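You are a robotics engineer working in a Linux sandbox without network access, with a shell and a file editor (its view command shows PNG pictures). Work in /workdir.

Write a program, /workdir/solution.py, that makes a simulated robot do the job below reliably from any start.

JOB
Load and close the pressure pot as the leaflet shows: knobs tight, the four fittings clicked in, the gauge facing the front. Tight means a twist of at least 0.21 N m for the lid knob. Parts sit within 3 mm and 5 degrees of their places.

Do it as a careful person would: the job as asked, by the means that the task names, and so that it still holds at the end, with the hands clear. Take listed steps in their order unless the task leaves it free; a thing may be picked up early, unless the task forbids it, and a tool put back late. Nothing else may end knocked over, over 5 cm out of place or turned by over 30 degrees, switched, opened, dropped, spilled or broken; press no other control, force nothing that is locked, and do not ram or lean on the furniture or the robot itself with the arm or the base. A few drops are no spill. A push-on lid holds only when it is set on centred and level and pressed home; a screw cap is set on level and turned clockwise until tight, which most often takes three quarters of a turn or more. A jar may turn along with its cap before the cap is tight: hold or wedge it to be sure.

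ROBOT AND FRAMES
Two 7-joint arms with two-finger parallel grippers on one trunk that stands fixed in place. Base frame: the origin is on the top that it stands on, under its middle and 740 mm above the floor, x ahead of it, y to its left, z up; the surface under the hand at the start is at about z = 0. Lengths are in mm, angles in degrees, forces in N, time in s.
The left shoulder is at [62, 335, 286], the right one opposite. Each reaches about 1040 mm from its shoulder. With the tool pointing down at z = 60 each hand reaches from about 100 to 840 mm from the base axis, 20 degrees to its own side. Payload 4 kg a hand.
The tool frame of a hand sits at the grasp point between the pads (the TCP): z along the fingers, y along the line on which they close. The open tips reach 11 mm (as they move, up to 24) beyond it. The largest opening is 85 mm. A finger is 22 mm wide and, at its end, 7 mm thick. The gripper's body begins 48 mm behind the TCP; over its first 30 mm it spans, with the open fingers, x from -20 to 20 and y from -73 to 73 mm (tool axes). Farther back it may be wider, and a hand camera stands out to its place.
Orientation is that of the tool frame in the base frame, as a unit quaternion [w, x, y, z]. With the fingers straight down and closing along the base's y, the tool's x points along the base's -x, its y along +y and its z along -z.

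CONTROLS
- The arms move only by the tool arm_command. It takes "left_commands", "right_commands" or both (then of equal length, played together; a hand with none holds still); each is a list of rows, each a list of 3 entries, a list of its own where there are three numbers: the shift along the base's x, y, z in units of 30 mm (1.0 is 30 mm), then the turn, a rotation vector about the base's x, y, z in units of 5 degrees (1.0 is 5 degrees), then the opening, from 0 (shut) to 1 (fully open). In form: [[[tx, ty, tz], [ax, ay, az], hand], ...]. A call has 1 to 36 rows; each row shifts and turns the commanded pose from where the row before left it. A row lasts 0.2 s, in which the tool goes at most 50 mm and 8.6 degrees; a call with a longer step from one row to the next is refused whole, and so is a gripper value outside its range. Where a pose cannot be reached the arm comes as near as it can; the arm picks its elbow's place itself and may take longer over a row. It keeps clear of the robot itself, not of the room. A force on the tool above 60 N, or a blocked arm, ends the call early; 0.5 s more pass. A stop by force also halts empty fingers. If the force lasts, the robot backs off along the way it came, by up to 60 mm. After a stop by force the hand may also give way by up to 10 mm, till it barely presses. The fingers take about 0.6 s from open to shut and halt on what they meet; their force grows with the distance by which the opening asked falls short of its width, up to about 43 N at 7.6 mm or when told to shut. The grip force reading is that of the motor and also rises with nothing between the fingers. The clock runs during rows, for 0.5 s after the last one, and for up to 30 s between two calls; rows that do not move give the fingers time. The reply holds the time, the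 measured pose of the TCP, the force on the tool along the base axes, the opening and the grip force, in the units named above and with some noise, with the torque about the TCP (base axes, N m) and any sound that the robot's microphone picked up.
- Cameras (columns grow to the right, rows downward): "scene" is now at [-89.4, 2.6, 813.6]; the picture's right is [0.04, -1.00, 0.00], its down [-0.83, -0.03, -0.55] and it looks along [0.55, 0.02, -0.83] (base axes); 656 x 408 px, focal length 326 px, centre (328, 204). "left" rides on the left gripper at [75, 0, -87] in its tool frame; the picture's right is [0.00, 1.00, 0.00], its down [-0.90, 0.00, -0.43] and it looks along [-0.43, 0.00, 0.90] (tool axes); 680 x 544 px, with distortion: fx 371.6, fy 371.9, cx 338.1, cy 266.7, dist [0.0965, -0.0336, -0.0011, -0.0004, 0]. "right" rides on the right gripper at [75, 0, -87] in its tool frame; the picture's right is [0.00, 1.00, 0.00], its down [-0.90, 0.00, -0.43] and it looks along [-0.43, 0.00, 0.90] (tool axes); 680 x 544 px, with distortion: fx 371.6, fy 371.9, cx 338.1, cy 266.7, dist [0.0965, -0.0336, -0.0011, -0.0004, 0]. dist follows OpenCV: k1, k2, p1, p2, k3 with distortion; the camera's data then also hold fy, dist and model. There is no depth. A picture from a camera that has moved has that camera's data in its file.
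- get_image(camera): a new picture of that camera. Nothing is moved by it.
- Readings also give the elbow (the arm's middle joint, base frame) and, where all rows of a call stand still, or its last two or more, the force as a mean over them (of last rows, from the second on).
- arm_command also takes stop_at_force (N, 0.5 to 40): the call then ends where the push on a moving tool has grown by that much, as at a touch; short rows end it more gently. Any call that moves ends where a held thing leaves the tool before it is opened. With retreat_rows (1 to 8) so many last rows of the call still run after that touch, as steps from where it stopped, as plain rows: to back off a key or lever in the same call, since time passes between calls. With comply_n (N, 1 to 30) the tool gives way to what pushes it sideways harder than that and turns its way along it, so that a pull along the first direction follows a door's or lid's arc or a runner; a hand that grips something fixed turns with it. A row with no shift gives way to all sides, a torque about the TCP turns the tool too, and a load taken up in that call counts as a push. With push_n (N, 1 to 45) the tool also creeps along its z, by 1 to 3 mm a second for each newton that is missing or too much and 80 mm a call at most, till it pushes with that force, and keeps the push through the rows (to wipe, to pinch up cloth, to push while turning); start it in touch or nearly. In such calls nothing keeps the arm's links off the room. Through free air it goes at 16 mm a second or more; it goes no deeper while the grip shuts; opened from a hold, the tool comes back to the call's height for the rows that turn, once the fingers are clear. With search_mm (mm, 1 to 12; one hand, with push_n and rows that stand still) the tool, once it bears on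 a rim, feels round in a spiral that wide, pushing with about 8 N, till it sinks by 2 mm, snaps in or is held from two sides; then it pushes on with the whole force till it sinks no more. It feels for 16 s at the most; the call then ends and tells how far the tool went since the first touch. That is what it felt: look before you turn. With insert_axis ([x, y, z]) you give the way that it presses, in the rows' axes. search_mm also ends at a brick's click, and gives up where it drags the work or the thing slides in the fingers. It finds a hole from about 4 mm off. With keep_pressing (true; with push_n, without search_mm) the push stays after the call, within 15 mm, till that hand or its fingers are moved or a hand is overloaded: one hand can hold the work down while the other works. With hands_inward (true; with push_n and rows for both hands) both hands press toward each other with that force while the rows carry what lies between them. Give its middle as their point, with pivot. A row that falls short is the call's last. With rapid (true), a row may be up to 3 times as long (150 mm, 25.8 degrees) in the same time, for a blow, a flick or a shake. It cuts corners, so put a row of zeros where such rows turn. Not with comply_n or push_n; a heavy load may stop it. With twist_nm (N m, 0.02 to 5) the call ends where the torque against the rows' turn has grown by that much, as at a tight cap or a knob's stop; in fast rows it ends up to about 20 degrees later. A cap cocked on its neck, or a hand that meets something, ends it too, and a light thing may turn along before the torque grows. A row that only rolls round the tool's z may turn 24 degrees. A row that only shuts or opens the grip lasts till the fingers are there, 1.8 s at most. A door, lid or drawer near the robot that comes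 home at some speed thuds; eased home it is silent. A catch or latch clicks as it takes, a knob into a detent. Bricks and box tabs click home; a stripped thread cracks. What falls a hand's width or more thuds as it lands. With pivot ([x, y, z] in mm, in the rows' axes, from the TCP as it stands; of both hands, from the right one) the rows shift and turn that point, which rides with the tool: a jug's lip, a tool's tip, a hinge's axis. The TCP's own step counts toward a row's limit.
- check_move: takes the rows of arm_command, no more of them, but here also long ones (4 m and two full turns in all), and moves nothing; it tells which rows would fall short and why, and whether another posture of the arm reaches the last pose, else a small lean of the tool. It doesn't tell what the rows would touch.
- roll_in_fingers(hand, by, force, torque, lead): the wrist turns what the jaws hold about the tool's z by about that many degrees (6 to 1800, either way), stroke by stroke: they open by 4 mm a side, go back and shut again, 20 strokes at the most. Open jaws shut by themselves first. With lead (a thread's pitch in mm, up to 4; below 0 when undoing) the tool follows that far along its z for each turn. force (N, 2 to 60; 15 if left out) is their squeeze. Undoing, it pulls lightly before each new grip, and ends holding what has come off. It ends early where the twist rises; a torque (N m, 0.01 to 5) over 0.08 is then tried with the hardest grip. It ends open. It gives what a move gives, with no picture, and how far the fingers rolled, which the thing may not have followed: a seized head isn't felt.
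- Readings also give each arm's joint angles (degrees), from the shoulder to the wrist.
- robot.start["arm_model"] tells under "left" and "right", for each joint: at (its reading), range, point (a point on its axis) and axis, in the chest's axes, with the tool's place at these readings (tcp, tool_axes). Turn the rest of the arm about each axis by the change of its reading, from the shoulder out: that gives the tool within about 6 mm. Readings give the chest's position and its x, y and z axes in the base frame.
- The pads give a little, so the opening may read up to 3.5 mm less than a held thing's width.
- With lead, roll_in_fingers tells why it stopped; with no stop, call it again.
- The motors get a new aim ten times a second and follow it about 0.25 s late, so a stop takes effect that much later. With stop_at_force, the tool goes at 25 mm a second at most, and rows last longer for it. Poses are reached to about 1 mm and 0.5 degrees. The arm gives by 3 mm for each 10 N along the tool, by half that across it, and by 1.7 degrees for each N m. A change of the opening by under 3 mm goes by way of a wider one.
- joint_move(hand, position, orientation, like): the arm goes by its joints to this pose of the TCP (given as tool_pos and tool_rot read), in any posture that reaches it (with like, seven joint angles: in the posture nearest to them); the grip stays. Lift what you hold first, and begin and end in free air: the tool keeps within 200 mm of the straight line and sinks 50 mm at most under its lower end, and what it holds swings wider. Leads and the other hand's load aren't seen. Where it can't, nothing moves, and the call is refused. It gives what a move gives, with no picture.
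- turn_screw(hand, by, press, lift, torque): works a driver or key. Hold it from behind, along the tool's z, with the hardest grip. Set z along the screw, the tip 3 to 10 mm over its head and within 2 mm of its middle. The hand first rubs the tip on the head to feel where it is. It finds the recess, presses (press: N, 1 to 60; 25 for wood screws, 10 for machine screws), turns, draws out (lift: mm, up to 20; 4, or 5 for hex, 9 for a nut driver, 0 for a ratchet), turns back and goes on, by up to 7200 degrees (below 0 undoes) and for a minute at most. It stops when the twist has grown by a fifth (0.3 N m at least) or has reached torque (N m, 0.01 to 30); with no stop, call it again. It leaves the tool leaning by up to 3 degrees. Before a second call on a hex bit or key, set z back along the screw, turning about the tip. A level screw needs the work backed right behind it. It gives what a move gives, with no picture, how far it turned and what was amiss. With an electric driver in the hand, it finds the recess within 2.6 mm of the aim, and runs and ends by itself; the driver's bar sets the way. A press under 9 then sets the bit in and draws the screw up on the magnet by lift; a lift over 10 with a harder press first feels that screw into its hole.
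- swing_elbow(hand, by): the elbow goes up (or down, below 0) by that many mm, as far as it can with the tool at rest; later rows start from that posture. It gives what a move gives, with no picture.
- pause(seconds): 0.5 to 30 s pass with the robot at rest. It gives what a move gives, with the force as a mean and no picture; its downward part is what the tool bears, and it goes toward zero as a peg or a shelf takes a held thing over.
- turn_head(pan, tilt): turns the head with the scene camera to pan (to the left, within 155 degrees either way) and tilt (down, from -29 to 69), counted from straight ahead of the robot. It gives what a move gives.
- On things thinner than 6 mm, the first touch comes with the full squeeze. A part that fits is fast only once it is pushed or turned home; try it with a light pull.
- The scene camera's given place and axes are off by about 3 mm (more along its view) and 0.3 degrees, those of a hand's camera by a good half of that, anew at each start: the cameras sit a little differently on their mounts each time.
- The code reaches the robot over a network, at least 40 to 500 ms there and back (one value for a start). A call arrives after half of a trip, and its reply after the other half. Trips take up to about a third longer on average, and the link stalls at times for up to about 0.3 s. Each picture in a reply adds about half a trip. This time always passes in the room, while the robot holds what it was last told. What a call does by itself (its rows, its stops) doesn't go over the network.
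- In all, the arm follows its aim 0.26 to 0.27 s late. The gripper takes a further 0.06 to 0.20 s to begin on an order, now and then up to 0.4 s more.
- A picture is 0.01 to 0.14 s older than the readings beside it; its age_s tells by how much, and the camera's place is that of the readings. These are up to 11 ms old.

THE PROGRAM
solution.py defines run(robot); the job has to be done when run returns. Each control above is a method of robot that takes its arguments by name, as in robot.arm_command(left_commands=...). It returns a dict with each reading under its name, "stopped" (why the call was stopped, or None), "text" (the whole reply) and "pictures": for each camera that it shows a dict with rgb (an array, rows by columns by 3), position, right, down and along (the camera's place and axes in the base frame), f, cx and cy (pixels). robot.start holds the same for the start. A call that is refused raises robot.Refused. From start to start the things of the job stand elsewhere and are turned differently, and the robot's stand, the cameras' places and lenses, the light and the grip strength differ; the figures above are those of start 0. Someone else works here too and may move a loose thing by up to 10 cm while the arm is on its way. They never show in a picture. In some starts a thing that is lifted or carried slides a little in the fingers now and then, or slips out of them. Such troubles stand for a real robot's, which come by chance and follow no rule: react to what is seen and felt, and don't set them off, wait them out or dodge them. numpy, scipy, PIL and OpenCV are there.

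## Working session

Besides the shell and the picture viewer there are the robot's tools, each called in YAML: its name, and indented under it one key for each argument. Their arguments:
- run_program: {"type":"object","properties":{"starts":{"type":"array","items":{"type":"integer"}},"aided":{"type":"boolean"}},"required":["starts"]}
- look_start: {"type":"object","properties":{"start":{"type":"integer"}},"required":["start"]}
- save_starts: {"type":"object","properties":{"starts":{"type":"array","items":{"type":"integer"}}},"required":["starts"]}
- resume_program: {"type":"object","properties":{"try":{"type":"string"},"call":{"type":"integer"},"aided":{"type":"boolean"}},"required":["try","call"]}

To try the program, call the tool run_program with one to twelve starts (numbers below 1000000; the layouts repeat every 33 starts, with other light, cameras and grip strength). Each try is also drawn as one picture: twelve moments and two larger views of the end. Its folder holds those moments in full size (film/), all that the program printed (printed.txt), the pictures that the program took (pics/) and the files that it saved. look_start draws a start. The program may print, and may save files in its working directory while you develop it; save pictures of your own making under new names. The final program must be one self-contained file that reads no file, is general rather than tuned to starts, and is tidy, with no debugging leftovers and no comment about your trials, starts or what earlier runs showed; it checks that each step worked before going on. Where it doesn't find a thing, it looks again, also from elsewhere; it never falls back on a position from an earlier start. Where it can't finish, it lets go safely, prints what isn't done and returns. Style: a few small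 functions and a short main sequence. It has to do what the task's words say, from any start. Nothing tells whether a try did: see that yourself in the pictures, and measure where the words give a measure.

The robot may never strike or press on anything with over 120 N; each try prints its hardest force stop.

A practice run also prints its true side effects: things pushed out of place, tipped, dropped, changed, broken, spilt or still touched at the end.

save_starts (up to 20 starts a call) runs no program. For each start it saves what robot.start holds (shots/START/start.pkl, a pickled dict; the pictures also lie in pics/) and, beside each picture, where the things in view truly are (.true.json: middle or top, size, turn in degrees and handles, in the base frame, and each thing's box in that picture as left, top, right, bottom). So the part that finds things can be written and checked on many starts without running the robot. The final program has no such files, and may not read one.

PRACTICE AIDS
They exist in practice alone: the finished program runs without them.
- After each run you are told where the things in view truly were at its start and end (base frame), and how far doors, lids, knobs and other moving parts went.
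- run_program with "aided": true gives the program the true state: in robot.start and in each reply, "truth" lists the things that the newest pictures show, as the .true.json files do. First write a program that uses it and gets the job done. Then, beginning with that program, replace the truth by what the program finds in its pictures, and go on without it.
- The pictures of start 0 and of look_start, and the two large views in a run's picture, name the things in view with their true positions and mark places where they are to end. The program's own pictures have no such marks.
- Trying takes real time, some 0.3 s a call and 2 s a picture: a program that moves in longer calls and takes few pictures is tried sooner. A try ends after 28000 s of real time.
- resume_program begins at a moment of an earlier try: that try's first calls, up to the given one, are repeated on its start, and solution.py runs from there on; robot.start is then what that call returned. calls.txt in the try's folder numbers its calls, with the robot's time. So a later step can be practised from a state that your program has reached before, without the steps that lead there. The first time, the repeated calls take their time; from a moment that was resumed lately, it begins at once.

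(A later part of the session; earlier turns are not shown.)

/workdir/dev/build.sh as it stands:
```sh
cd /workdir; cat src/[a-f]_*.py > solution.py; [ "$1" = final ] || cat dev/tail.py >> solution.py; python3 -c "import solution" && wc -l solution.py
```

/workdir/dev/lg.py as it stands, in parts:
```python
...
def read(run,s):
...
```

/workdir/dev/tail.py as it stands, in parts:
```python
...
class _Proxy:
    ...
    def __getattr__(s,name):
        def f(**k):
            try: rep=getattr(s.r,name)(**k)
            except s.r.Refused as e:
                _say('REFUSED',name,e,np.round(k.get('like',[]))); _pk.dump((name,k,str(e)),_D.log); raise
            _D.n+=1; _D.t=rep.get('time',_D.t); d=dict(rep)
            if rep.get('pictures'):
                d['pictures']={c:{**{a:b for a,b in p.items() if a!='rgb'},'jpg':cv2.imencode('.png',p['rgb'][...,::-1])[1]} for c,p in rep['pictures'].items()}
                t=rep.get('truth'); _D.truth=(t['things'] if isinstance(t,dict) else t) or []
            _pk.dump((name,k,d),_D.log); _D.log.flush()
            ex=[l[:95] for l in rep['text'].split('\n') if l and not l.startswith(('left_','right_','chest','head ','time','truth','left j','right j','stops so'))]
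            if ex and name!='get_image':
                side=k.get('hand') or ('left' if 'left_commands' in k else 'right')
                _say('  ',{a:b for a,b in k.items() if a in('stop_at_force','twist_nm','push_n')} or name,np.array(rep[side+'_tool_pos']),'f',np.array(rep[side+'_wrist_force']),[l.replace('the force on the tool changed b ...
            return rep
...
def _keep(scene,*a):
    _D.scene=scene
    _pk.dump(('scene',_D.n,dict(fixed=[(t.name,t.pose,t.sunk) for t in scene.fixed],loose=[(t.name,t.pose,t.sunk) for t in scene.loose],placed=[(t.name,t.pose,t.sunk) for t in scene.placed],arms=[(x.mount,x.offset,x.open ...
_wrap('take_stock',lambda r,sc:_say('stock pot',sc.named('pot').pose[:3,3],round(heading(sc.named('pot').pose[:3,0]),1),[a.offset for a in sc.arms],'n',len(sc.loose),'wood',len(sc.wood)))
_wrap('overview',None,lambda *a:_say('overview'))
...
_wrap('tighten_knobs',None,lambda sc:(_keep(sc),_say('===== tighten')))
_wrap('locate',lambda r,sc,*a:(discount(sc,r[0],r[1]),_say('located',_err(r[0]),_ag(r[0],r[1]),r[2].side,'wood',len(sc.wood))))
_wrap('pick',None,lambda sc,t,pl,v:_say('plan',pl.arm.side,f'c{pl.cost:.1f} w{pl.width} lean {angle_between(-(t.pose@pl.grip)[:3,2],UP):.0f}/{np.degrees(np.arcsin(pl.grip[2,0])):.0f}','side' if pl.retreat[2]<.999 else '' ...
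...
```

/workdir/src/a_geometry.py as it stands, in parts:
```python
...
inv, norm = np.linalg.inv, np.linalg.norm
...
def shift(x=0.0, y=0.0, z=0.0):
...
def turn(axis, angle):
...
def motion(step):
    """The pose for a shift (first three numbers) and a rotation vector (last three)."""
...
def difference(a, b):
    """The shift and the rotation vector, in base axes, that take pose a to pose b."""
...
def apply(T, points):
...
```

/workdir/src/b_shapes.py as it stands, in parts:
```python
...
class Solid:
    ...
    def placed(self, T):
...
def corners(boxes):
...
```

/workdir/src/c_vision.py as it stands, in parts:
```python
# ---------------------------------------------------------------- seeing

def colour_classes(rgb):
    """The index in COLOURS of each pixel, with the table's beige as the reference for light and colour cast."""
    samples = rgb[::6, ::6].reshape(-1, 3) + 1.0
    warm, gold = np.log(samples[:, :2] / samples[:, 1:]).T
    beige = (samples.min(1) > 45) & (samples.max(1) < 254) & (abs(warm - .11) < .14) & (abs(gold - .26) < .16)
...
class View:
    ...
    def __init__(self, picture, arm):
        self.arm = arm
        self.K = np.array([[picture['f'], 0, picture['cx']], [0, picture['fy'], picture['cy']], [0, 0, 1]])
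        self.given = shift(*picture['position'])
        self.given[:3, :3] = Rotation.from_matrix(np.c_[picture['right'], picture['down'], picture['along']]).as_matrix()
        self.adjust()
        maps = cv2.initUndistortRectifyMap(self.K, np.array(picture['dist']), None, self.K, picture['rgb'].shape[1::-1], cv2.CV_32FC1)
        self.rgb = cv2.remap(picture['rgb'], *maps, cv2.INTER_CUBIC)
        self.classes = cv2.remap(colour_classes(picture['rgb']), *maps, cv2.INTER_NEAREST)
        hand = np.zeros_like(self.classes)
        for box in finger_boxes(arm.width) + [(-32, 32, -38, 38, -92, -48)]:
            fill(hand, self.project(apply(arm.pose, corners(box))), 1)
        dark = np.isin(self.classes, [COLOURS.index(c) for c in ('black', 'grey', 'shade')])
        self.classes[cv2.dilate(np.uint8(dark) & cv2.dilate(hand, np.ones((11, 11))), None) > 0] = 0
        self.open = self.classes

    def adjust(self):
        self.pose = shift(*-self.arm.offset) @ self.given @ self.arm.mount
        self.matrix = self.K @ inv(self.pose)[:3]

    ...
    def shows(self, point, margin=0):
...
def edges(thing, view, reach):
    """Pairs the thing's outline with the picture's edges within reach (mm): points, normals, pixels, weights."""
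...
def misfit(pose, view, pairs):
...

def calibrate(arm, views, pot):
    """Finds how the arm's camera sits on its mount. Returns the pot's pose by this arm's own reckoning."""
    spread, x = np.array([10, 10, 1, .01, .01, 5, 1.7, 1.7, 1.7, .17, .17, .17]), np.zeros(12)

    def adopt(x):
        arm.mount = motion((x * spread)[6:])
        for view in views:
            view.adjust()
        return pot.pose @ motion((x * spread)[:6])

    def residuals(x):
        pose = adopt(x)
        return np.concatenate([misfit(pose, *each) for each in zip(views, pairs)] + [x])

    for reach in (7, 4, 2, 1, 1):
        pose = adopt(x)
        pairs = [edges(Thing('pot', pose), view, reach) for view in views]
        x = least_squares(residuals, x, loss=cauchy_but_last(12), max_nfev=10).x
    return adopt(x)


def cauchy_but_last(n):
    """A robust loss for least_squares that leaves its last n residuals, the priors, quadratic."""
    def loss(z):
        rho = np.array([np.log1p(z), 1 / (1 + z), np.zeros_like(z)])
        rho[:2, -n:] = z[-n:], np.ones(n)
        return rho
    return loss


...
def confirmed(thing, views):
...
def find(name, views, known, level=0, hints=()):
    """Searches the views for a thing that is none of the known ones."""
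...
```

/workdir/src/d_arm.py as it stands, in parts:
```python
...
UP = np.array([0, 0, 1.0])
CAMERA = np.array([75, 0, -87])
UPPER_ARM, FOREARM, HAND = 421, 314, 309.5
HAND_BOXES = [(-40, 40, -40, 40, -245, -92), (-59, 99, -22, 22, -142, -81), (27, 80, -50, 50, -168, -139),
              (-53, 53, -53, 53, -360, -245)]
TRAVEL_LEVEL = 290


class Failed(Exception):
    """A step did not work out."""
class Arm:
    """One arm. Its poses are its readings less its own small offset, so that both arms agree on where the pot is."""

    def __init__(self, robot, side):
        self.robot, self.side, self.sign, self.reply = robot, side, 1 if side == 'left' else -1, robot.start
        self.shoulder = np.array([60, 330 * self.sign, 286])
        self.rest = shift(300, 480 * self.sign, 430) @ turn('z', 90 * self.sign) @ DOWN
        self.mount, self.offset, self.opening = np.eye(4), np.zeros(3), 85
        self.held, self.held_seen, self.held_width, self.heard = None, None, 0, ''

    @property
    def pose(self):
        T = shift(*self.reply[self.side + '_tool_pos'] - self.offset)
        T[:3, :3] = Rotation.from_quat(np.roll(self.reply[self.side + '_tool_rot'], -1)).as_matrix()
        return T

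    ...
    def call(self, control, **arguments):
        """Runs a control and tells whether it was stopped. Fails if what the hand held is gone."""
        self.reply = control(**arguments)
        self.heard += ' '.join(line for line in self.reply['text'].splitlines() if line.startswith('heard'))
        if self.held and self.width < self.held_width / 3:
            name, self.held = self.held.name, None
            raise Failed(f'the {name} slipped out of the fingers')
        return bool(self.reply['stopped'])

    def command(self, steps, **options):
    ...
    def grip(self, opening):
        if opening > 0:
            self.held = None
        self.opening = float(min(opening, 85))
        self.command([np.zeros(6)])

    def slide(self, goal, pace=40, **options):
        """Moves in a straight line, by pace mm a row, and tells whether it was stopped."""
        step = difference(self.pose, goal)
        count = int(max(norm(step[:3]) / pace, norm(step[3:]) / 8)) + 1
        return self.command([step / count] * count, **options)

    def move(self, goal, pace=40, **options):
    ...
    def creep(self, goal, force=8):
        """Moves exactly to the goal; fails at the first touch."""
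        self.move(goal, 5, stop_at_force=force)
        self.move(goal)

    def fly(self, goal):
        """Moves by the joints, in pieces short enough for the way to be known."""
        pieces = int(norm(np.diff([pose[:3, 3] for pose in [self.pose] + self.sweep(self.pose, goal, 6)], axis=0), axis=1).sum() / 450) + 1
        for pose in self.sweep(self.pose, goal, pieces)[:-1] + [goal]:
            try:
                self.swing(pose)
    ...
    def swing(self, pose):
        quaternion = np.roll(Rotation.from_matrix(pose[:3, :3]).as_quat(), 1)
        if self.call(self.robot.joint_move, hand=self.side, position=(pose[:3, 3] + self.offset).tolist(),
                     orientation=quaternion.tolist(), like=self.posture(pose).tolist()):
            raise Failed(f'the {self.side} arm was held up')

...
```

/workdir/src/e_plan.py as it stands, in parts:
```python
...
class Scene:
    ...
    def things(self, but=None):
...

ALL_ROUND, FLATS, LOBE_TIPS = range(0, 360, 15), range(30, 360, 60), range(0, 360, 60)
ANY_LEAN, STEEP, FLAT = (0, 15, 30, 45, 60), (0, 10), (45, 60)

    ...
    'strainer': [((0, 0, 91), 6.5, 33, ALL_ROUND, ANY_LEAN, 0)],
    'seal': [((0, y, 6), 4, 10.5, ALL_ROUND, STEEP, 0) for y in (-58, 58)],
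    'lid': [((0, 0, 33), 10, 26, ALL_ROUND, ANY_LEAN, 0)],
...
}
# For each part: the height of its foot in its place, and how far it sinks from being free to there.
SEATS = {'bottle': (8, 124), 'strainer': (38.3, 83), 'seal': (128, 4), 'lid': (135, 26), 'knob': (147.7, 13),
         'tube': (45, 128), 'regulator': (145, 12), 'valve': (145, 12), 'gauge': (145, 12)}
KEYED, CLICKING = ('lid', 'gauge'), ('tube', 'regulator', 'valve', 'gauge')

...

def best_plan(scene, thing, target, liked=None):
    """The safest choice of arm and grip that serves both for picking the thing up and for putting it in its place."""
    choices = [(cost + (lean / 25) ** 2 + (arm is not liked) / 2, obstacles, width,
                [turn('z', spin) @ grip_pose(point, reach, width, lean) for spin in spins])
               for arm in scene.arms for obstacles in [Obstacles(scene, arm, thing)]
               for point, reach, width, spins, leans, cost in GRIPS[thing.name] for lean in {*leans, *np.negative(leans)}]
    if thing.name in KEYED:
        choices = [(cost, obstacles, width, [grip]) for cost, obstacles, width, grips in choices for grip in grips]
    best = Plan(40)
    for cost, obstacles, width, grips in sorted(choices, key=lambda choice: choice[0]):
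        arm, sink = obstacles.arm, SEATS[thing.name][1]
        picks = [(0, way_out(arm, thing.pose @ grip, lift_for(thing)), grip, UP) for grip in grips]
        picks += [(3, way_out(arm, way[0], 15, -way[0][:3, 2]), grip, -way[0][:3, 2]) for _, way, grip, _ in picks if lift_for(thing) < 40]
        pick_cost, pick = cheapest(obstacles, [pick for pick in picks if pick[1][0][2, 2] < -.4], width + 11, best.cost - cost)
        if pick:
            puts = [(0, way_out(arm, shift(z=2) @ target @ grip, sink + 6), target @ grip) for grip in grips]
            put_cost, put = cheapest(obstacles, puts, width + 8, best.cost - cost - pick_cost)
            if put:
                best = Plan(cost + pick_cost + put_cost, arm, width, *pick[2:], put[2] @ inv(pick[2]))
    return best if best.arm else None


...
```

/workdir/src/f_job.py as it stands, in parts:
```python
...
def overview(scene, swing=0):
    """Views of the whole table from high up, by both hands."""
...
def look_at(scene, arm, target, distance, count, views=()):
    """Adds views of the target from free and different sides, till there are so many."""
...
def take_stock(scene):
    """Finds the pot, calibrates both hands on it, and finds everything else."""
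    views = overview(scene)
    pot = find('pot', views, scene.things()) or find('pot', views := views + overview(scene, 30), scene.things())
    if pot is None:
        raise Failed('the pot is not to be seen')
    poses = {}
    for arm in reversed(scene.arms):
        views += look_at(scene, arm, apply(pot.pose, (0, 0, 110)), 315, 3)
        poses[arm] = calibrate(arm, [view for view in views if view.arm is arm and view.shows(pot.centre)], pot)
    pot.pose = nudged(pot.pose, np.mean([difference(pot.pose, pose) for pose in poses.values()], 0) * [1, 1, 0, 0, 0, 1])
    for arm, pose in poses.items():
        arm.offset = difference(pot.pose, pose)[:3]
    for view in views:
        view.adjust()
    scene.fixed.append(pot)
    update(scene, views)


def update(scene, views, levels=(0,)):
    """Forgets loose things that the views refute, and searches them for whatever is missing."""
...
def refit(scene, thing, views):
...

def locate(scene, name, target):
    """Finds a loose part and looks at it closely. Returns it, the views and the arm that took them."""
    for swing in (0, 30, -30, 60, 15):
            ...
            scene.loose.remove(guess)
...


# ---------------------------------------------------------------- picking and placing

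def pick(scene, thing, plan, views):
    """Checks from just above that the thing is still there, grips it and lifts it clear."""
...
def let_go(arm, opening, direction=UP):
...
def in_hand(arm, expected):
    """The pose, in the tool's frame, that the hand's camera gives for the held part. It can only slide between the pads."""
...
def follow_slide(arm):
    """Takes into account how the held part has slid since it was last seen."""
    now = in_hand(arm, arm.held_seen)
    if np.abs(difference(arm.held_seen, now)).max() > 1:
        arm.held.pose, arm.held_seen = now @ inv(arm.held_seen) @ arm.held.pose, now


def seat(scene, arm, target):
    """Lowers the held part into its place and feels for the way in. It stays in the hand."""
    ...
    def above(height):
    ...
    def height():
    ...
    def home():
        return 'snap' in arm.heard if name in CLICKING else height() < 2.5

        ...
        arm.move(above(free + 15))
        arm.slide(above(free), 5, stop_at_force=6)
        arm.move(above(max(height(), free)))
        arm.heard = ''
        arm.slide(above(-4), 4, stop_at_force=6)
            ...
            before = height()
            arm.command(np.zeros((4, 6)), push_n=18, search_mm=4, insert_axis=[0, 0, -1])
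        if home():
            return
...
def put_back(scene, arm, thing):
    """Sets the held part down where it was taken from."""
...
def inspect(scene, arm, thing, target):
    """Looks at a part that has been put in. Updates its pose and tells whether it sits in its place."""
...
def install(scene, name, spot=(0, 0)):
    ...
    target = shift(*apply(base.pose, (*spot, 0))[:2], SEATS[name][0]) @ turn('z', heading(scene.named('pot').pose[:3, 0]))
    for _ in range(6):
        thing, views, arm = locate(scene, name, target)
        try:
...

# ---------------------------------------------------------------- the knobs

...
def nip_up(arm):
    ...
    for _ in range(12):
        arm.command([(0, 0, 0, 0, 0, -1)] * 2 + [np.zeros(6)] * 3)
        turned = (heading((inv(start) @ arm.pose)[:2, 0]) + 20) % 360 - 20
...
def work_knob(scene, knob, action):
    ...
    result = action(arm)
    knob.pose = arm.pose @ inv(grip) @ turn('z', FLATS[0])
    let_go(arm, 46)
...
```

```bash
cd /workdir
python3 - <<'E'
def sub(p,*pairs):
    s=open(p).read()
    for a,b in pairs:
        assert a in s,(p,a)
        s=s.replace(a,b)
    open(p,'w').write(s)
def between(p,a,b,new):
    s=open(p).read(); i=s.index(a); j=s.index(b,i); open(p,'w').write(s[:i]+new+s[j:])
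open('/workdir/dev/ed.py','w').write('''def sub(p,*pairs):
    p='/workdir/'+p; s=open(p).read()
    for a,b in pairs:
        assert a in s,(p,a)
        s=s.replace(a,b)
    open(p,'w').write(s)
def between(p,a,b,new):
    p='/workdir/'+p; s=open(p).read(); i=s.index(a); j=s.index(b,i) if b else len(s); open(p,'w').write(s[:i]+new+s[j:])
''')
sub('src/c_vision.py',
("""        self.arm = arm
""","""        self.arm, self.tool = arm, arm.pose
"""),
("""        self.given = shift(*picture['position'])
        self.given[:3, :3] = Rotation.from_matrix(np.c_[picture['right'], picture['down'], picture['along']]).as_matrix()
""",""),
("shift(*-self.arm.offset) @ self.given @ self.arm.mount","self.tool @ self.arm.mount"),
("apply(arm.pose, corners(box))","apply(self.tool, corners(box))"))
between('src/c_vision.py',"def calibrate(","def cauchy_but_last",'''def calibrate(arms, views, pot):
    """Finds together where exactly the pot is and how each camera sits on its mount."""
    spread, x, guess = np.r_[10, 10, .01, .01, .01, 5, ([1.7] * 3 + [.17] * 3) * len(arms)], np.zeros(6 + 6 * len(arms)), pot.pose

    def adopt(x):
        step, *mounts = (x * spread).reshape(-1, 6)
        pot.pose = guess @ motion(step)
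        for arm, mount in zip(arms, mounts):
            arm.mount = MOUNT @ motion(mount)
        for view in views:
            view.adjust()

    def residuals(x):
        adopt(x)
        return np.concatenate([misfit(pot.pose, *each) for each in zip(views, pairs)] + [x])

    for reach in (7, 4, 2, 1, 1):
        pairs = [edges(pot, view, reach) for view in views]
        adopt(x := least_squares(residuals, x, loss=cauchy_but_last(len(x)), max_nfev=10).x)


''')
sub('src/c_vision.py',("""# ---------------------------------------------------------------- seeing
""","""# ---------------------------------------------------------------- seeing

CAMERA = np.array([75, 0, -87])
MOUNT = shift(*CAMERA) @ turn('y', -25.5) @ turn('z', 90)

"""))
sub('src/d_arm.py',("CAMERA = np.array([75, 0, -87])\n",""),
('''    """One arm. Its poses are its readings less its own small offset, so that both arms agree on where the pot is."""
''','''    """One arm with its hand and camera. What it holds is a thing whose pose is in the tool's frame."""
'''),
("self.mount, self.offset, self.opening = np.eye(4), np.zeros(3), 85","self.mount, self.opening = MOUNT, 85"),
("'_tool_pos'] - self.offset)","'_tool_pos'])"),("(pose[:3, 3] + self.offset).tolist()","pose[:3, 3].tolist()"),
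("""            name, self.held = self.held.name, None
""","""            name = self.held.name
            self.grip(self.held_width + 20)
"""),
("return self.command([step / count] * count, **options)","return self.command([step / count] * count + [STILL] * 2, **options)"),
("self.command([np.zeros(6)])","self.command([STILL])"),
("TRAVEL_LEVEL = 290\n","TRAVEL_LEVEL = 290\nSTILL = np.zeros(6)\n"),
("""        self.move(goal, 5, stop_at_force=force)
        self.move(goal)
""","""        self.move(goal, 5, stop_at_force=force)
        self.settle(goal)

    def settle(self, goal):
        for _ in range(3):
            if norm((step := difference(self.pose, goal))[:3]) > .5:
                self.command([step * .75, STILL, STILL])
"""))
sub('src/e_plan.py',("range(0, 360, 15), range(30, 360, 60), range(0, 360, 60)","range(0, 360, 15), range(0, 360, 60), range(30, 360, 60)"),
("ANY_LEAN, STEEP, FLAT = (0, 15, 30, 45, 60), (0, 10), (45, 60)","ANY_LEAN, FLAT = (0, 15, 30, 45, 60), (45, 60)"),
("[((0, y, 6), 4, 10.5, ALL_ROUND, STEEP, 0) for y in (-58, 58)]","[((0, y, 5), 3.5 + lean / 5, 10.5, ALL_ROUND, [lean], lean) for y in (-58, 58) for lean in (0, 10)]"),
("""# For each part: the height of its foot in its place, and how far it sinks from being free to there.
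SEATS = {'bottle': (8, 124), 'strainer': (38.3, 83), 'seal': (128, 4), 'lid': (135, 26), 'knob': (147.7, 13),
         'tube': (45, 128), 'regulator': (145, 12), 'valve': (145, 12), 'gauge': (145, 12)}
""","""# For each part: the height of its foot in its place, how far it sinks from being free to there, and how far above
# its place it may be let go.
SEATS = {'bottle': (8, 124, 6), 'strainer': (38.3, 83, 6), 'seal': (128, 4, 6), 'lid': (135, 26, 2.5), 'knob': (147.7, 13, 5),
         'tube': (45, 128, 0), 'regulator': (145, 12, 0), 'valve': (145, 12, 0), 'gauge': (145, 12, 0)}
"""),("shift(z=2) @ target @ grip, sink + 6)","shift(z=3) @ target @ grip, sink + 6)"))
between('src/f_job.py',"    poses = {}\n","    scene.fixed.append(pot)","""    for arm in reversed(scene.arms):
        views += look_at(scene, arm, apply(pot.pose, (0, 0, 110)), 315, 3)
    calibrate(scene.arms, [view for view in views if view.shows(pot.centre)], pot)
    for view in views:
        view.adjust()
""")
between('src/f_job.py',"def locate(","# ---------------------------------------------------------------- picking",'''def locate(scene, name, target, swing):
    """Finds a loose part and looks at it closely. Returns it with the views."""
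    if not any(thing.name == name for thing in scene.loose):
        update(scene, overview(scene, swing), (0, 13, 143))
    for _ in range(2):
        if guess := next((thing for thing in scene.loose if thing.name == name), None):
            plan = best_plan(scene, guess, target)
            arm = plan.arm if plan else min(scene.arms, key=lambda arm: norm(arm.shoulder - guess.centre))
            views = look_at(scene, arm, guess.centre, 300, 2 if guess.tilt < 20 else 3)
            scene.loose.remove(guess)
            thing = refit(scene, guess, views) if guess.sunk else find(name, views, scene.things(), hints=[guess])
            if thing and confirmed(thing, views):
                scene.loose.append(thing)
                update(scene, views)
                if norm(thing.centre - guess.centre) < 110 and thing in scene.loose:
                    return thing, views
    raise Failed(f'the {name} is not to be seen')


''')
between('src/f_job.py',"    for _ in range(6):\n        thing, views, arm = locate","# ---------------------------------------------------------------- the knobs",'''    for attempt in range(10):
        try:
            thing, views = locate(scene, name, target, swing=(-1) ** attempt * 7 * attempt)
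            if not (plan := best_plan(scene, thing, target)):
                raise Failed(f'there is no safe grip on the {name}')
            pick(scene, thing, plan, views)
            seat(scene, plan.arm, plan.target)
            thing.pose, thing.sunk = plan.target, True
            let_go(plan.arm, plan.arm.width + 9)
            if not inspect(scene, plan.arm, thing, plan.target):
                raise Failed(f'the {name} does not sit right')
            scene.loose.remove(thing)
            return scene.placed.append(thing)
        except Failed as trouble:
            print(f'{trouble}; trying again')
            if scene.busy.held:
                put_back(scene, scene.busy, thing)
    raise Failed(f'the {name} could not be put in')


''')
sub('src/e_plan.py',("def best_plan(scene, thing, target, liked=None):","def best_plan(scene, thing, target):"),("(arm is not liked) / 2","(arm is not scene.busy) / 2"))
sub('src/f_job.py',("""    now = in_hand(arm, arm.held_seen)
    if np.abs(difference(arm.held_seen, now)).max() > 1:
""","""    now = in_hand(arm, arm.held_seen)
    if arm.held.name in ('seal', 'lid'):
        arm.held.pose = arm.held_seen = now
    elif np.abs(difference(arm.held_seen, now)).max() > 1.5:
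"""),("else height() < 2.5","else height() < SEATS[name][2]"),
("""        arm.slide(above(free), 5, stop_at_force=6)
        arm.move(above(max(height(), free)))
""","""        if not arm.slide(above(free), 5, stop_at_force=6):
            arm.settle(above(free))
"""),("arm.command(np.zeros((4, 6)), push_n","arm.command([STILL] * 4, push_n"),("[np.zeros(6)] * 3","[STILL] * 3"),
(" @ inv(grip) @ turn('z', FLATS[0])"," @ inv(grip)"))
sub('dev/tail.py',("(x.mount,x.offset,x.opening)","(x.mount,x.opening)"),("[a.offset for a in sc.arms]","[difference(MOUNT,a.mount) for a in sc.arms]"),("r[2].side,","sc.busy.side,"))
E
bash dev/build.sh
```

```text
1237 solution.py
```

run_program:
  starts: [0,1,2,3,4,5,6,7]
  aided: true

```text
start 0: the program ran to its end; ended at 3241 s after 1233 calls; force stops 0; side effects: none; picture: runs/017_start0/film.png
truly, at the start (base frame, mm): sealant bottle middle [627.0, 276.0, 57.0], turned 41.0 degrees; neck strainer middle [353.0, 336.0, 50.0], turned 161.0 degrees; lid seal middle [281.0, 193.0, 16.0], turned -90.0 degrees; pot lid middle [294.0, -287.0, 31.0], turned 178.0 degrees; lid knob middle [255.0, 85.0, 12.0], turned 12.0 degrees; lid knob middle [333.0, -107.0, 12.0], turned 6.0 degrees; lid knob middle [297.0, -28.0, 12.0], turned -56.0 degrees; dip tube middle [456.0, 200.0, 90.0], turned -58.0 degrees; pressure gauge middle [515.0, -150.0, 34.0], turned 129.0 degrees; safety valve middle [536.0, 44.0, 24.0], turned 148.0 degrees; air regulator middle [565.0, -288.0, 26.0], turned -20.0 degrees; fittings rack middle [485.0, -270.0, 13.0], turned -90.0 degrees; lid rest middle [331.0, -274.0, 6.0], turned -120.0 degrees; leaflet middle [697.0, -237.0, 133.0], turned -90.0 degrees; strainer rack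 middle [396.0, 315.0, 43.0], turned -78.0 degrees; tube stand middle [456.0, 200.0, 70.0], turned -58.0 degrees
truly, at the end (base frame, mm): lid seal middle [420.0, -30.0, 131.0], turned -53.0 degrees; pot lid middle [408.0, -30.0, 154.0], turned -90.0 degrees; lid knob middle [447.0, 43.0, 154.0], turned -56.0 degrees; lid knob middle [342.0, -30.0, 154.0], turned -70.0 degrees; lid knob middle [447.0, -103.0, 154.0], turned -116.0 degrees; dip tube middle [420.0, -30.0, 123.0], turned 151.0 degrees; pressure gauge middle [515.0, -150.0, 34.0], turned 129.0 degrees; safety valve middle [397.0, -63.0, 169.0], turned 45.0 degrees; air regulator middle [397.0, 3.0, 171.0], turned 7.0 degrees; strainer rack middle [396.0, 315.0, 43.0], turned -78.0 degrees
the fingers did not close on the knob; trying again
the fingers did not close on the knob; trying again
the knob does not sit right; trying again
the tube is not to be seen; trying again
the tube does not go into its place; trying again
the tube is not to be seen; trying again
the tube does not go into its place; trying again
the valve does not sit right; trying again
the valve does not sit right; trying again
the valve does not sit right; trying again
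the valve does not sit right; trying again
the valve does not sit right; trying again
the valve does not sit right; trying again
the valve does not sit right; trying again
the valve does not sit right; trying again
the valve does not sit right; trying again
the valve does not sit right; trying again
Stopped: the valve could not be put in. Not done: valve, gauge

start 1: the program ran to its end; ended at 2364 s after 927 calls; force stops 0; side effects: none; picture: runs/017_start1/film.png
truly, at the start (base frame, mm): sealant bottle middle [569.0, 335.0, 57.0], turned 175.0 degrees; neck strainer middle [477.0, 203.0, 48.0], turned -151.0 degrees; lid seal middle [339.0, 248.0, 16.0], turned -77.0 degrees; pot lid middle [296.0, -197.0, 30.0], turned 61.0 degrees; lid knob middle [333.0, 123.0, 12.0], turned -104.0 degrees; lid knob middle [267.0, 130.0, 12.0], turned -115.0 degrees; lid knob middle [237.0, 40.0, 12.0], turned 73.0 degrees; dip tube middle [429.0, 407.0, 90.0], turned -70.0 degrees; pressure gauge middle [432.0, -43.0, 34.0], turned 157.0 degrees; safety valve middle [335.0, 45.0, 24.0], turned -158.0 degrees; air regulator middle [542.0, -246.0, 26.0], turned -177.0 degrees; tube stand middle [429.0, 407.0, 70.0], turned -70.0 degrees; strainer rack middle [340.0, 405.0, 43.0], turned -90.0 degrees; seal rest middle [339.0, 248.0, 6.0], turned -77.0 degrees; lid rest middle [309.0, -152.0, 6.0], turned -111.0 degrees; fittings rack middle [485.0, -170.0, 13.0], turned -90.0 degrees
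truly, at the end (base frame, mm): lid seal middle [419.0, 70.0, 131.0], turned 26.0 degrees; pot lid middle [407.0, 70.0, 154.0], turned -90.0 degrees; lid knob middle [447.0, -3.0, 154.0], turned 0.0 degrees; lid knob middle [342.0, 70.0, 154.0], turned -129.0 degrees; lid knob middle [447.0, 143.0, 154.0], turned 67.0 degrees; dip tube middle [420.0, 70.0, 123.0], turned 102.0 degrees; pressure gauge middle [432.0, -43.0, 34.0], turned 157.0 degrees; safety valve middle [297.0, -30.0, 10.0], turned 102.0 degrees; air regulator middle [397.0, 103.0, 171.0], turned 131.0 degrees; strainer rack middle [340.0, 405.0, 43.0], turned -90.0 degrees; tube stand middle [429.0, 407.0, 70.0], turned -70.0 degrees
the bottle slipped out of the fingers; trying again
the tube does not sit right; trying again
the tube does not sit right; trying again
the valve does not sit right; trying again
the valve does not sit right; trying again
the valve slipped out of the fingers; trying again
the valve is not to be seen; trying again
there is no safe grip on the valve; trying again
there is no safe grip on the valve; trying again
the left arm was held up; trying again
there is no safe grip on the valve; trying again
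there is no safe grip on the valve; trying again
there is no safe grip on the valve; trying again
Stopped: the valve could not be put in. Not done: valve, gauge

start 2: the program ran to its end; ended at 1500 s after 607 calls; force stops 0; side effects: none; picture: runs/017_start2/film.png
truly, at the start (base frame, mm): sealant bottle middle [513.0, 173.0, 57.0], turned -24.0 degrees; neck strainer middle [598.0, 419.0, 48.0], turned 15.0 degrees; lid seal middle [257.0, 270.0, 16.0], turned -117.0 degrees; pot lid middle [196.0, -135.0, 27.0], turned 84.0 degrees; lid knob middle [265.0, 138.0, 12.0], turned -100.0 degrees; lid knob middle [235.0, 77.0, 12.0], turned -74.0 degrees; lid knob middle [222.0, -5.0, 12.0], turned -102.0 degrees; dip tube middle [485.0, 290.0, 90.0], turned -96.0 degrees; pressure gauge middle [408.0, -93.0, 34.0], turned -130.0 degrees; safety valve middle [351.0, -267.0, 24.0], turned -165.0 degrees; air regulator middle [561.0, -81.0, 26.0], turned -117.0 degrees; lid rest middle [288.0, -146.0, 6.0], turned -86.0 degrees; tube stand middle [485.0, 290.0, 70.0], turned -96.0 degrees; strainer rack middle [340.0, 405.0, 43.0], turned -90.0 degrees; fittings rack middle [457.0, -185.0, 13.0], turned -73.0 degrees; seal rest middle [257.0, 270.0, 6.0], turned -117.0 degrees
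truly, at the end (base frame, mm): lid seal middle [419.0, 70.0, 132.0], turned 8.0 degrees; pot lid middle [407.0, 69.0, 154.0], turned -90.0 degrees; lid knob middle [447.0, 143.0, 159.0], turned 150.0 degrees; lid knob middle [342.0, 70.0, 159.0], turned 30.0 degrees; lid knob middle [247.0, 153.0, 12.0], turned 0.0 degrees; dip tube middle [485.0, 290.0, 90.0], turned -96.0 degrees; pressure gauge middle [408.0, -93.0, 34.0], turned -130.0 degrees; safety valve middle [351.0, -267.0, 24.0], turned -165.0 degrees; air regulator middle [561.0, -81.0, 26.0], turned -117.0 degrees; strainer rack middle [340.0, 405.0, 43.0], turned -90.0 degrees
the strainer does not sit right; trying again
the strainer does not sit right; trying again
the lid slipped out of the fingers; trying again
the lid is not to be seen; trying again
the knob does not sit right; trying again
the right arm was held up; trying again
there is no safe grip on the knob; trying again
there is no safe grip on the knob; trying again
there is no safe grip on the knob; trying again
there is no safe grip on the knob; trying again
there is no safe grip on the knob; trying again
there is no safe grip on the knob; trying again
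there is no safe grip on the knob; trying again
there is no safe grip on the knob; trying again
there is no safe grip on the knob; trying again
there is no safe grip on the knob; trying again
Stopped: the knob could not be put in. Not done: knob, tightening the knobs, tube, regulator, valve, gauge

start 3: the program crashed; ended at 1423 s after 638 calls; force stops 0; side effects: none; picture: runs/017_start3/film.png
truly, at the start (base frame, mm): sealant bottle middle [476.0, 87.0, 57.0], turned -30.0 degrees; neck strainer middle [338.0, 45.0, 48.0], turned -90.0 degrees; lid seal middle [294.0, 192.0, 16.0], turned -96.0 degrees; pot lid middle [235.0, -339.0, 28.0], turned 114.0 degrees; lid knob middle [278.0, 75.0, 12.0], turned -58.0 degrees; lid knob middle [287.0, -37.0, 12.0], turned 73.0 degrees; lid knob middle [269.0, -140.0, 12.0], turned -171.0 degrees; dip tube middle [584.0, 186.0, 90.0], turned -120.0 degrees; pressure gauge middle [309.0, -264.0, 15.0], turned -53.0 degrees; safety valve middle [514.0, -59.0, 24.0], turned 34.0 degrees; air regulator middle [507.0, -131.0, 26.0], turned 174.0 degrees; fittings rack middle [490.0, -299.0, 13.0], turned -94.0 degrees; leaflet middle [681.0, -260.0, 133.0], turned -89.0 degrees; strainer rack middle [340.0, 305.0, 43.0], turned -90.0 degrees; seal rest middle [294.0, 192.0, 6.0], turned -96.0 degrees; lid rest middle [266.0, -269.0, 6.0], turned -89.0 degrees
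truly, at the end (base frame, mm): lid seal middle [420.0, -30.0, 132.0], turned 12.0 degrees; pot lid middle [407.0, -30.0, 154.0], turned -90.0 degrees; lid knob middle [447.0, 43.0, 159.0], turned -31.0 degrees; lid knob middle [281.0, -99.0, 12.0], turned 73.0 degrees; lid knob middle [342.0, -30.0, 159.0], turned 150.0 degrees; dip tube middle [584.0, 186.0, 90.0], turned -120.0 degrees; pressure gauge middle [309.0, -264.0, 15.0], turned -53.0 degrees; safety valve middle [514.0, -59.0, 24.0], turned 34.0 degrees; air regulator middle [507.0, -131.0, 26.0], turned 174.0 degrees; tube stand middle [584.0, 186.0, 70.0], turned -120.0 degrees; strainer rack middle [340.0, 305.0, 43.0], turned -90.0 degrees; seal rest middle [295.0, 191.0, 6.0], turned -96.0 degrees
the strainer does not sit right; trying again
the strainer does not sit right; trying again
the strainer does not sit right; trying again
the strainer does not sit right; trying again
the seal slipped out of the fingers; trying again
the seal is not to be seen; trying again
the right arm was held up; trying again
the fingers did not close on the seal; trying again
the fingers did not close on the seal; trying again
the seal slipped out of the fingers; trying again
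the knob does not sit right; trying again
the fingers did not close on the knob; trying again
the knob does not sit right; trying again
the knob does not sit right; trying again
Traceback (most recent call last):
  File "solution.py", line 1235, in run
    try: _run(_Proxy(robot))
         ~~~~^^^^^^^^^^^^^^^
  File "solution.py", line 1164, in run
    step(scene, *arguments)
    ~~~~^^^^^^^^^^^^^^^^^^^
  File "solution.py", line 1210, in g
    try: r=f(*a,**k)
           ~^^^^^^^^
  File "solution.py", line 1071, in install
    thing, views = locate(scene, name, target, swing=(-1) ** attempt * 7 * attempt)
                   ~~~~~~^^^^^^^^^^^^^^^^^^^^^^^^^^^^^^^^^^^^^^^^^^^^^^^^^^^^^^^^^^
  File "solution.py", line 1210, in g
    try: r=f(*a,**k)
           ~^^^^^^^^
  File "solution.py", line 954, in locate
    thing = refit(scene, guess, views) if guess.sunk else find(name, views, scene.things(), hints=[guess])
                                                          ~~~~^^^^^^^^^^^^^^^^^^^^^^^^^^^^^^^^^^^^^^^^^^^^
  File "solution.py", line 532, in find
    return best_fit([*guesses(name, views, level), *([hint] for hint in hints)], views)
                    ^^^^^^^^^^^^^^^^^^^^^^^^^^^^^^^^^^^^^^^^^^^^^^^^^^^^^^^^^^^
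  File "solution.py", line 462, in guesses
    for spot in patches(views, colours, level + z, radius):
                ~~~~~~~^^^^^^^^^^^^^^^^^^^^^^^^^^^^^^^^^^^
  File "solution.py", line 450, in patches
    return cells[peaks][np.argsort(-response[peaks])[:6]]
           ~~~~~^^^^^^^
IndexError: boolean index did not match indexed array along axis 0; size of axis is 480 but size of corresponding boolean axis is 4

start 4: the program ran to its end; ended at 776 s after 364 calls; force stops 0; side effects: none; picture: runs/017_start4/film.png
truly, at the start (base frame, mm): sealant bottle middle [491.0, 406.0, 57.0], turned 165.0 degrees; neck strainer middle [150.0, 374.0, 48.0], turned 39.0 degrees; lid seal middle [308.0, 330.0, 16.0], turned -105.0 degrees; pot lid middle [243.0, -191.0, 27.0], turned -137.0 degrees; lid knob middle [270.0, 147.0, 12.0], turned -78.0 degrees; lid knob middle [344.0, -9.0, 12.0], turned -128.0 degrees; lid knob middle [275.0, 36.0, 12.0], turned -154.0 degrees; dip tube middle [465.0, 313.0, 90.0], turned -111.0 degrees; pressure gauge middle [432.0, -5.0, 34.0], turned -42.0 degrees; safety valve middle [226.0, 11.0, 24.0], turned 84.0 degrees; air regulator middle [508.0, -196.0, 26.0], turned -131.0 degrees; fittings rack middle [435.0, -120.0, 13.0], turned -90.0 degrees; lid rest middle [242.0, -98.0, 6.0], turned -82.0 degrees; leaflet middle [649.0, -100.0, 133.0], turned -90.0 degrees; strainer rack middle [290.0, 455.0, 43.0], turned -90.0 degrees; tube stand middle [465.0, 313.0, 70.0], turned -111.0 degrees
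truly, at the end (base frame, mm): sealant bottle middle [369.0, 120.0, 65.0], turned 148.0 degrees; neck strainer middle [158.0, 375.0, 48.0], turned 41.0 degrees; lid seal middle [308.0, 330.0, 16.0], turned -105.0 degrees; pot lid middle [243.0, -191.0, 27.0], turned -137.0 degrees; lid knob middle [270.0, 147.0, 12.0], turned -78.0 degrees; lid knob middle [344.0, -9.0, 12.0], turned -128.0 degrees; lid knob middle [275.0, 36.0, 12.0], turned -154.0 degrees; dip tube middle [465.0, 313.0, 90.0], turned -111.0 degrees; pressure gauge middle [432.0, -5.0, 34.0], turned -42.0 degrees; safety valve middle [226.0, 11.0, 24.0], turned 84.0 degrees; air regulator middle [508.0, -196.0, 26.0], turned -131.0 degrees; strainer rack middle [290.0, 455.0, 43.0], turned -90.0 degrees; seal rest middle [308.0, 330.0, 6.0], turned -105.0 degrees
the left arm was held up; trying again
the left arm was held up; trying again
the left arm was held up; trying again
the left arm was held up; trying again
the left arm was held up; trying again
the left arm was held up; trying again
the left arm was held up; trying again
the left arm was held up; trying again
the left arm was held up; trying again
the left arm was held up; trying again
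Stopped: the strainer could not be put in. Not done: strainer, seal, lid, knob, knob, knob, tightening the knobs, tube, regulator, valve, gauge

start 5: the program ran to its end; ended at 1919 s after 740 calls; force stops 0; side effects: pot knob on the floor; picture: runs/017_start5/film.png
truly, at the start (base frame, mm): sealant bottle middle [556.0, 253.0, 57.0], turned -48.0 degrees; neck strainer middle [493.0, 572.0, 48.0], turned 155.0 degrees; lid seal middle [228.0, 361.0, 16.0], turned -79.0 degrees; pot lid middle [234.0, -174.0, 25.0], turned -15.0 degrees; lid knob middle [203.0, 171.0, 12.0], turned -87.0 degrees; lid knob middle [330.0, 116.0, 12.0], turned -90.0 degrees; lid knob middle [265.0, 179.0, 12.0], turned 110.0 degrees; dip tube middle [583.0, 428.0, 90.0], turned -113.0 degrees; pressure gauge middle [375.0, 29.0, 34.0], turned 85.0 degrees; safety valve middle [204.0, 36.0, 24.0], turned 132.0 degrees; air regulator middle [395.0, 96.0, 34.0], turned -74.0 degrees; fittings rack middle [426.0, -1.0, 13.0], turned -75.0 degrees; strainer rack middle [340.0, 505.0, 43.0], turned -90.0 degrees; lid rest middle [283.0, -73.0, 6.0], turned -105.0 degrees; tube stand middle [583.0, 428.0, 70.0], turned -113.0 degrees; leaflet middle [675.0, -95.0, 133.0], turned -88.0 degrees
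truly, at the end (base frame, mm): lid seal middle [420.0, 170.0, 132.0], turned -104.0 degrees; pot lid middle [407.0, 170.0, 154.0], turned -90.0 degrees; lid knob middle [1120.0, 2526.0, -726.0], turned 18.0 degrees; lid knob middle [342.0, 170.0, 159.0], turned -90.0 degrees; lid knob middle [447.0, 243.0, 159.0], turned 90.0 degrees; dip tube middle [583.0, 428.0, 90.0], turned -113.0 degrees; pressure gauge middle [375.0, 29.0, 34.0], turned 85.0 degrees; safety valve middle [204.0, 36.0, 24.0], turned 132.0 degrees; air regulator middle [395.0, 96.0, 34.0], turned -74.0 degrees; strainer rack middle [340.0, 505.0, 43.0], turned -90.0 degrees; seal rest middle [228.0, 360.0, 6.0], turned -79.0 degrees
the strainer does not sit right; trying again
the strainer does not sit right; trying again
the strainer does not sit right; trying again
the strainer does not sit right; trying again
the strainer does not sit right; trying again
the knob does not sit right; trying again
the knob does not sit right; trying again
the knob does not sit right; trying again
the knob does not sit right; trying again
the knob does not sit right; trying again
the knob does not sit right; trying again
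the knob does not sit right; trying again
the knob does not sit right; trying again
the right arm was held up; trying again
the right arm was held up; trying again
Stopped: the knob could not be put in. Not done: knob, tightening the knobs, tube, regulator, valve, gauge

start 6: the program ran to its end; ended at 1188 s after 437 calls; force stops 0; side effects: none; picture: runs/017_start6/film.png
truly, at the start (base frame, mm): sealant bottle middle [155.0, 165.0, 57.0], turned 166.0 degrees; neck strainer middle [309.0, 225.0, 48.0], turned -117.0 degrees; lid seal middle [418.0, 169.0, 16.0], turned -82.0 degrees; pot lid middle [248.0, -354.0, 25.0], turned -108.0 degrees; lid knob middle [290.0, 45.0, 12.0], turned -102.0 degrees; lid knob middle [241.0, -16.0, 12.0], turned -170.0 degrees; lid knob middle [323.0, -100.0, 12.0], turned -57.0 degrees; dip tube middle [475.0, 304.0, 90.0], turned -110.0 degrees; pressure gauge middle [432.0, -203.0, 34.0], turned -121.0 degrees; safety valve middle [550.0, 31.0, 24.0], turned -61.0 degrees; air regulator middle [438.0, -140.0, 26.0], turned -66.0 degrees; seal rest middle [418.0, 169.0, 6.0], turned -82.0 degrees; strainer rack middle [340.0, 305.0, 43.0], turned -90.0 degrees; tube stand middle [475.0, 304.0, 70.0], turned -110.0 degrees; lid rest middle [277.0, -244.0, 6.0], turned -105.0 degrees; fittings rack middle [485.0, -270.0, 13.0], turned -90.0 degrees
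truly, at the end (base frame, mm): sealant bottle middle [421.0, -30.0, 65.0], turned -124.0 degrees; neck strainer middle [421.0, -30.0, 86.0], turned -119.0 degrees; lid seal middle [418.0, 169.0, 16.0], turned -82.0 degrees; pot lid middle [248.0, -354.0, 25.0], turned -108.0 degrees; lid knob middle [290.0, 45.0, 12.0], turned -102.0 degrees; lid knob middle [241.0, -16.0, 12.0], turned -170.0 degrees; lid knob middle [323.0, -100.0, 12.0], turned -57.0 degrees; dip tube middle [475.0, 304.0, 90.0], turned -110.0 degrees; pressure gauge middle [432.0, -203.0, 34.0], turned -121.0 degrees; safety valve middle [550.0, 31.0, 24.0], turned -61.0 degrees; air regulator middle [438.0, -140.0, 26.0], turned -66.0 degrees; strainer rack middle [340.0, 305.0, 43.0], turned -90.0 degrees
the strainer does not sit right; trying again
the strainer does not sit right; trying again
the strainer does not sit right; trying again
the strainer slipped out of the fingers; trying again
the strainer does not sit right; trying again
the strainer does not sit right; trying again
the strainer does not sit right; trying again
the strainer does not sit right; trying again
the strainer does not sit right; trying again
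the strainer does not go into its place; trying again
Stopped: the strainer could not be put in. Not done: strainer, seal, lid, knob, knob, knob, tightening the knobs, tube, regulator, valve, gauge

start 7: the program crashed; ended at 317 s after 103 calls; force stops 0; side effects: none; picture: runs/017_start7/film.png
truly, at the start (base frame, mm): sealant bottle middle [143.0, -95.0, 57.0], turned -11.0 degrees; neck strainer middle [407.0, 152.0, 48.0], turned -73.0 degrees; lid seal middle [285.0, -91.0, 16.0], turned -12.0 degrees; pot lid middle [727.0, -148.0, 31.0], turned -136.0 degrees; lid knob middle [504.0, -16.0, 12.0], turned -169.0 degrees; lid knob middle [479.0, -103.0, 12.0], turned 2.0 degrees; lid knob middle [567.0, -59.0, 12.0], turned -42.0 degrees; dip tube middle [244.0, 102.0, 90.0], turned 31.0 degrees; pressure gauge middle [581.0, 55.0, 34.0], turned -105.0 degrees; safety valve middle [485.0, 155.0, 24.0], turned -142.0 degrees; air regulator middle [668.0, 218.0, 26.0], turned -105.0 degrees; seal rest middle [285.0, -91.0, 6.0], turned -12.0 degrees; tube stand middle [244.0, 102.0, 70.0], turned 31.0 degrees; lid rest middle [673.0, -112.0, 6.0], turned 4.0 degrees; strainer rack middle [145.0, -10.0, 43.0], turned 0.0 degrees
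truly, at the end (base frame, mm): sealant bottle middle [143.0, -95.0, 57.0], turned -11.0 degrees; neck strainer middle [407.0, 152.0, 48.0], turned -73.0 degrees; lid seal middle [285.0, -91.0, 16.0], turned -12.0 degrees; pot lid middle [727.0, -148.0, 31.0], turned -136.0 degrees; lid knob middle [504.0, -16.0, 12.0], turned -169.0 degrees; lid knob middle [479.0, -103.0, 12.0], turned 2.0 degrees; lid knob middle [567.0, -59.0, 12.0], turned -42.0 degrees; dip tube middle [244.0, 102.0, 90.0], turned 31.0 degrees; pressure gauge middle [581.0, 55.0, 34.0], turned -105.0 degrees; safety valve middle [485.0, 155.0, 24.0], turned -142.0 degrees; air regulator middle [668.0, 218.0, 26.0], turned -105.0 degrees
there is no safe grip on the bottle; trying again
the bottle is not to be seen; trying again
Traceback (most recent call last):
  File "solution.py", line 1235, in run
    try: _run(_Proxy(robot))
         ~~~~^^^^^^^^^^^^^^^
  File "solution.py", line 1164, in run
    step(scene, *arguments)
    ~~~~^^^^^^^^^^^^^^^^^^^
  File "solution.py", line 1210, in g
    try: r=f(*a,**k)
           ~^^^^^^^^
  File "solution.py", line 1071, in install
    thing, views = locate(scene, name, target, swing=(-1) ** attempt * 7 * attempt)
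                   ~~~~~~^^^^^^^^^^^^^^^^^^^^^^^^^^^^^^^^^^^^^^^^^^^^^^^^^^^^^^^^^^
  File "solution.py", line 1210, in g
    try: r=f(*a,**k)
           ~^^^^^^^^
  File "solution.py", line 954, in locate
    thing = refit(scene, guess, views) if guess.sunk else find(name, views, scene.things(), hints=[guess])
                                                          ~~~~^^^^^^^^^^^^^^^^^^^^^^^^^^^^^^^^^^^^^^^^^^^^
  File "solution.py", line 532, in find
    return best_fit([*guesses(name, views, level), *([hint] for hint in hints)], views)
                    ^^^^^^^^^^^^^^^^^^^^^^^^^^^^^^^^^^^^^^^^^^^^^^^^^^^^^^^^^^^
  File "solution.py", line 462, in guesses
    for spot in patches(views, colours, level + z, radius):
                ~~~~~~~^^^^^^^^^^^^^^^^^^^^^^^^^^^^^^^^^^^
  File "solution.py", line 450, in patches
    return cells[peaks][np.argsort(-response[peaks])[:6]]
           ~~~~~^^^^^^^
IndexError: boolean index did not match indexed array along axis 0; size of axis is 480 but size of corresponding boolean axis is 4
```

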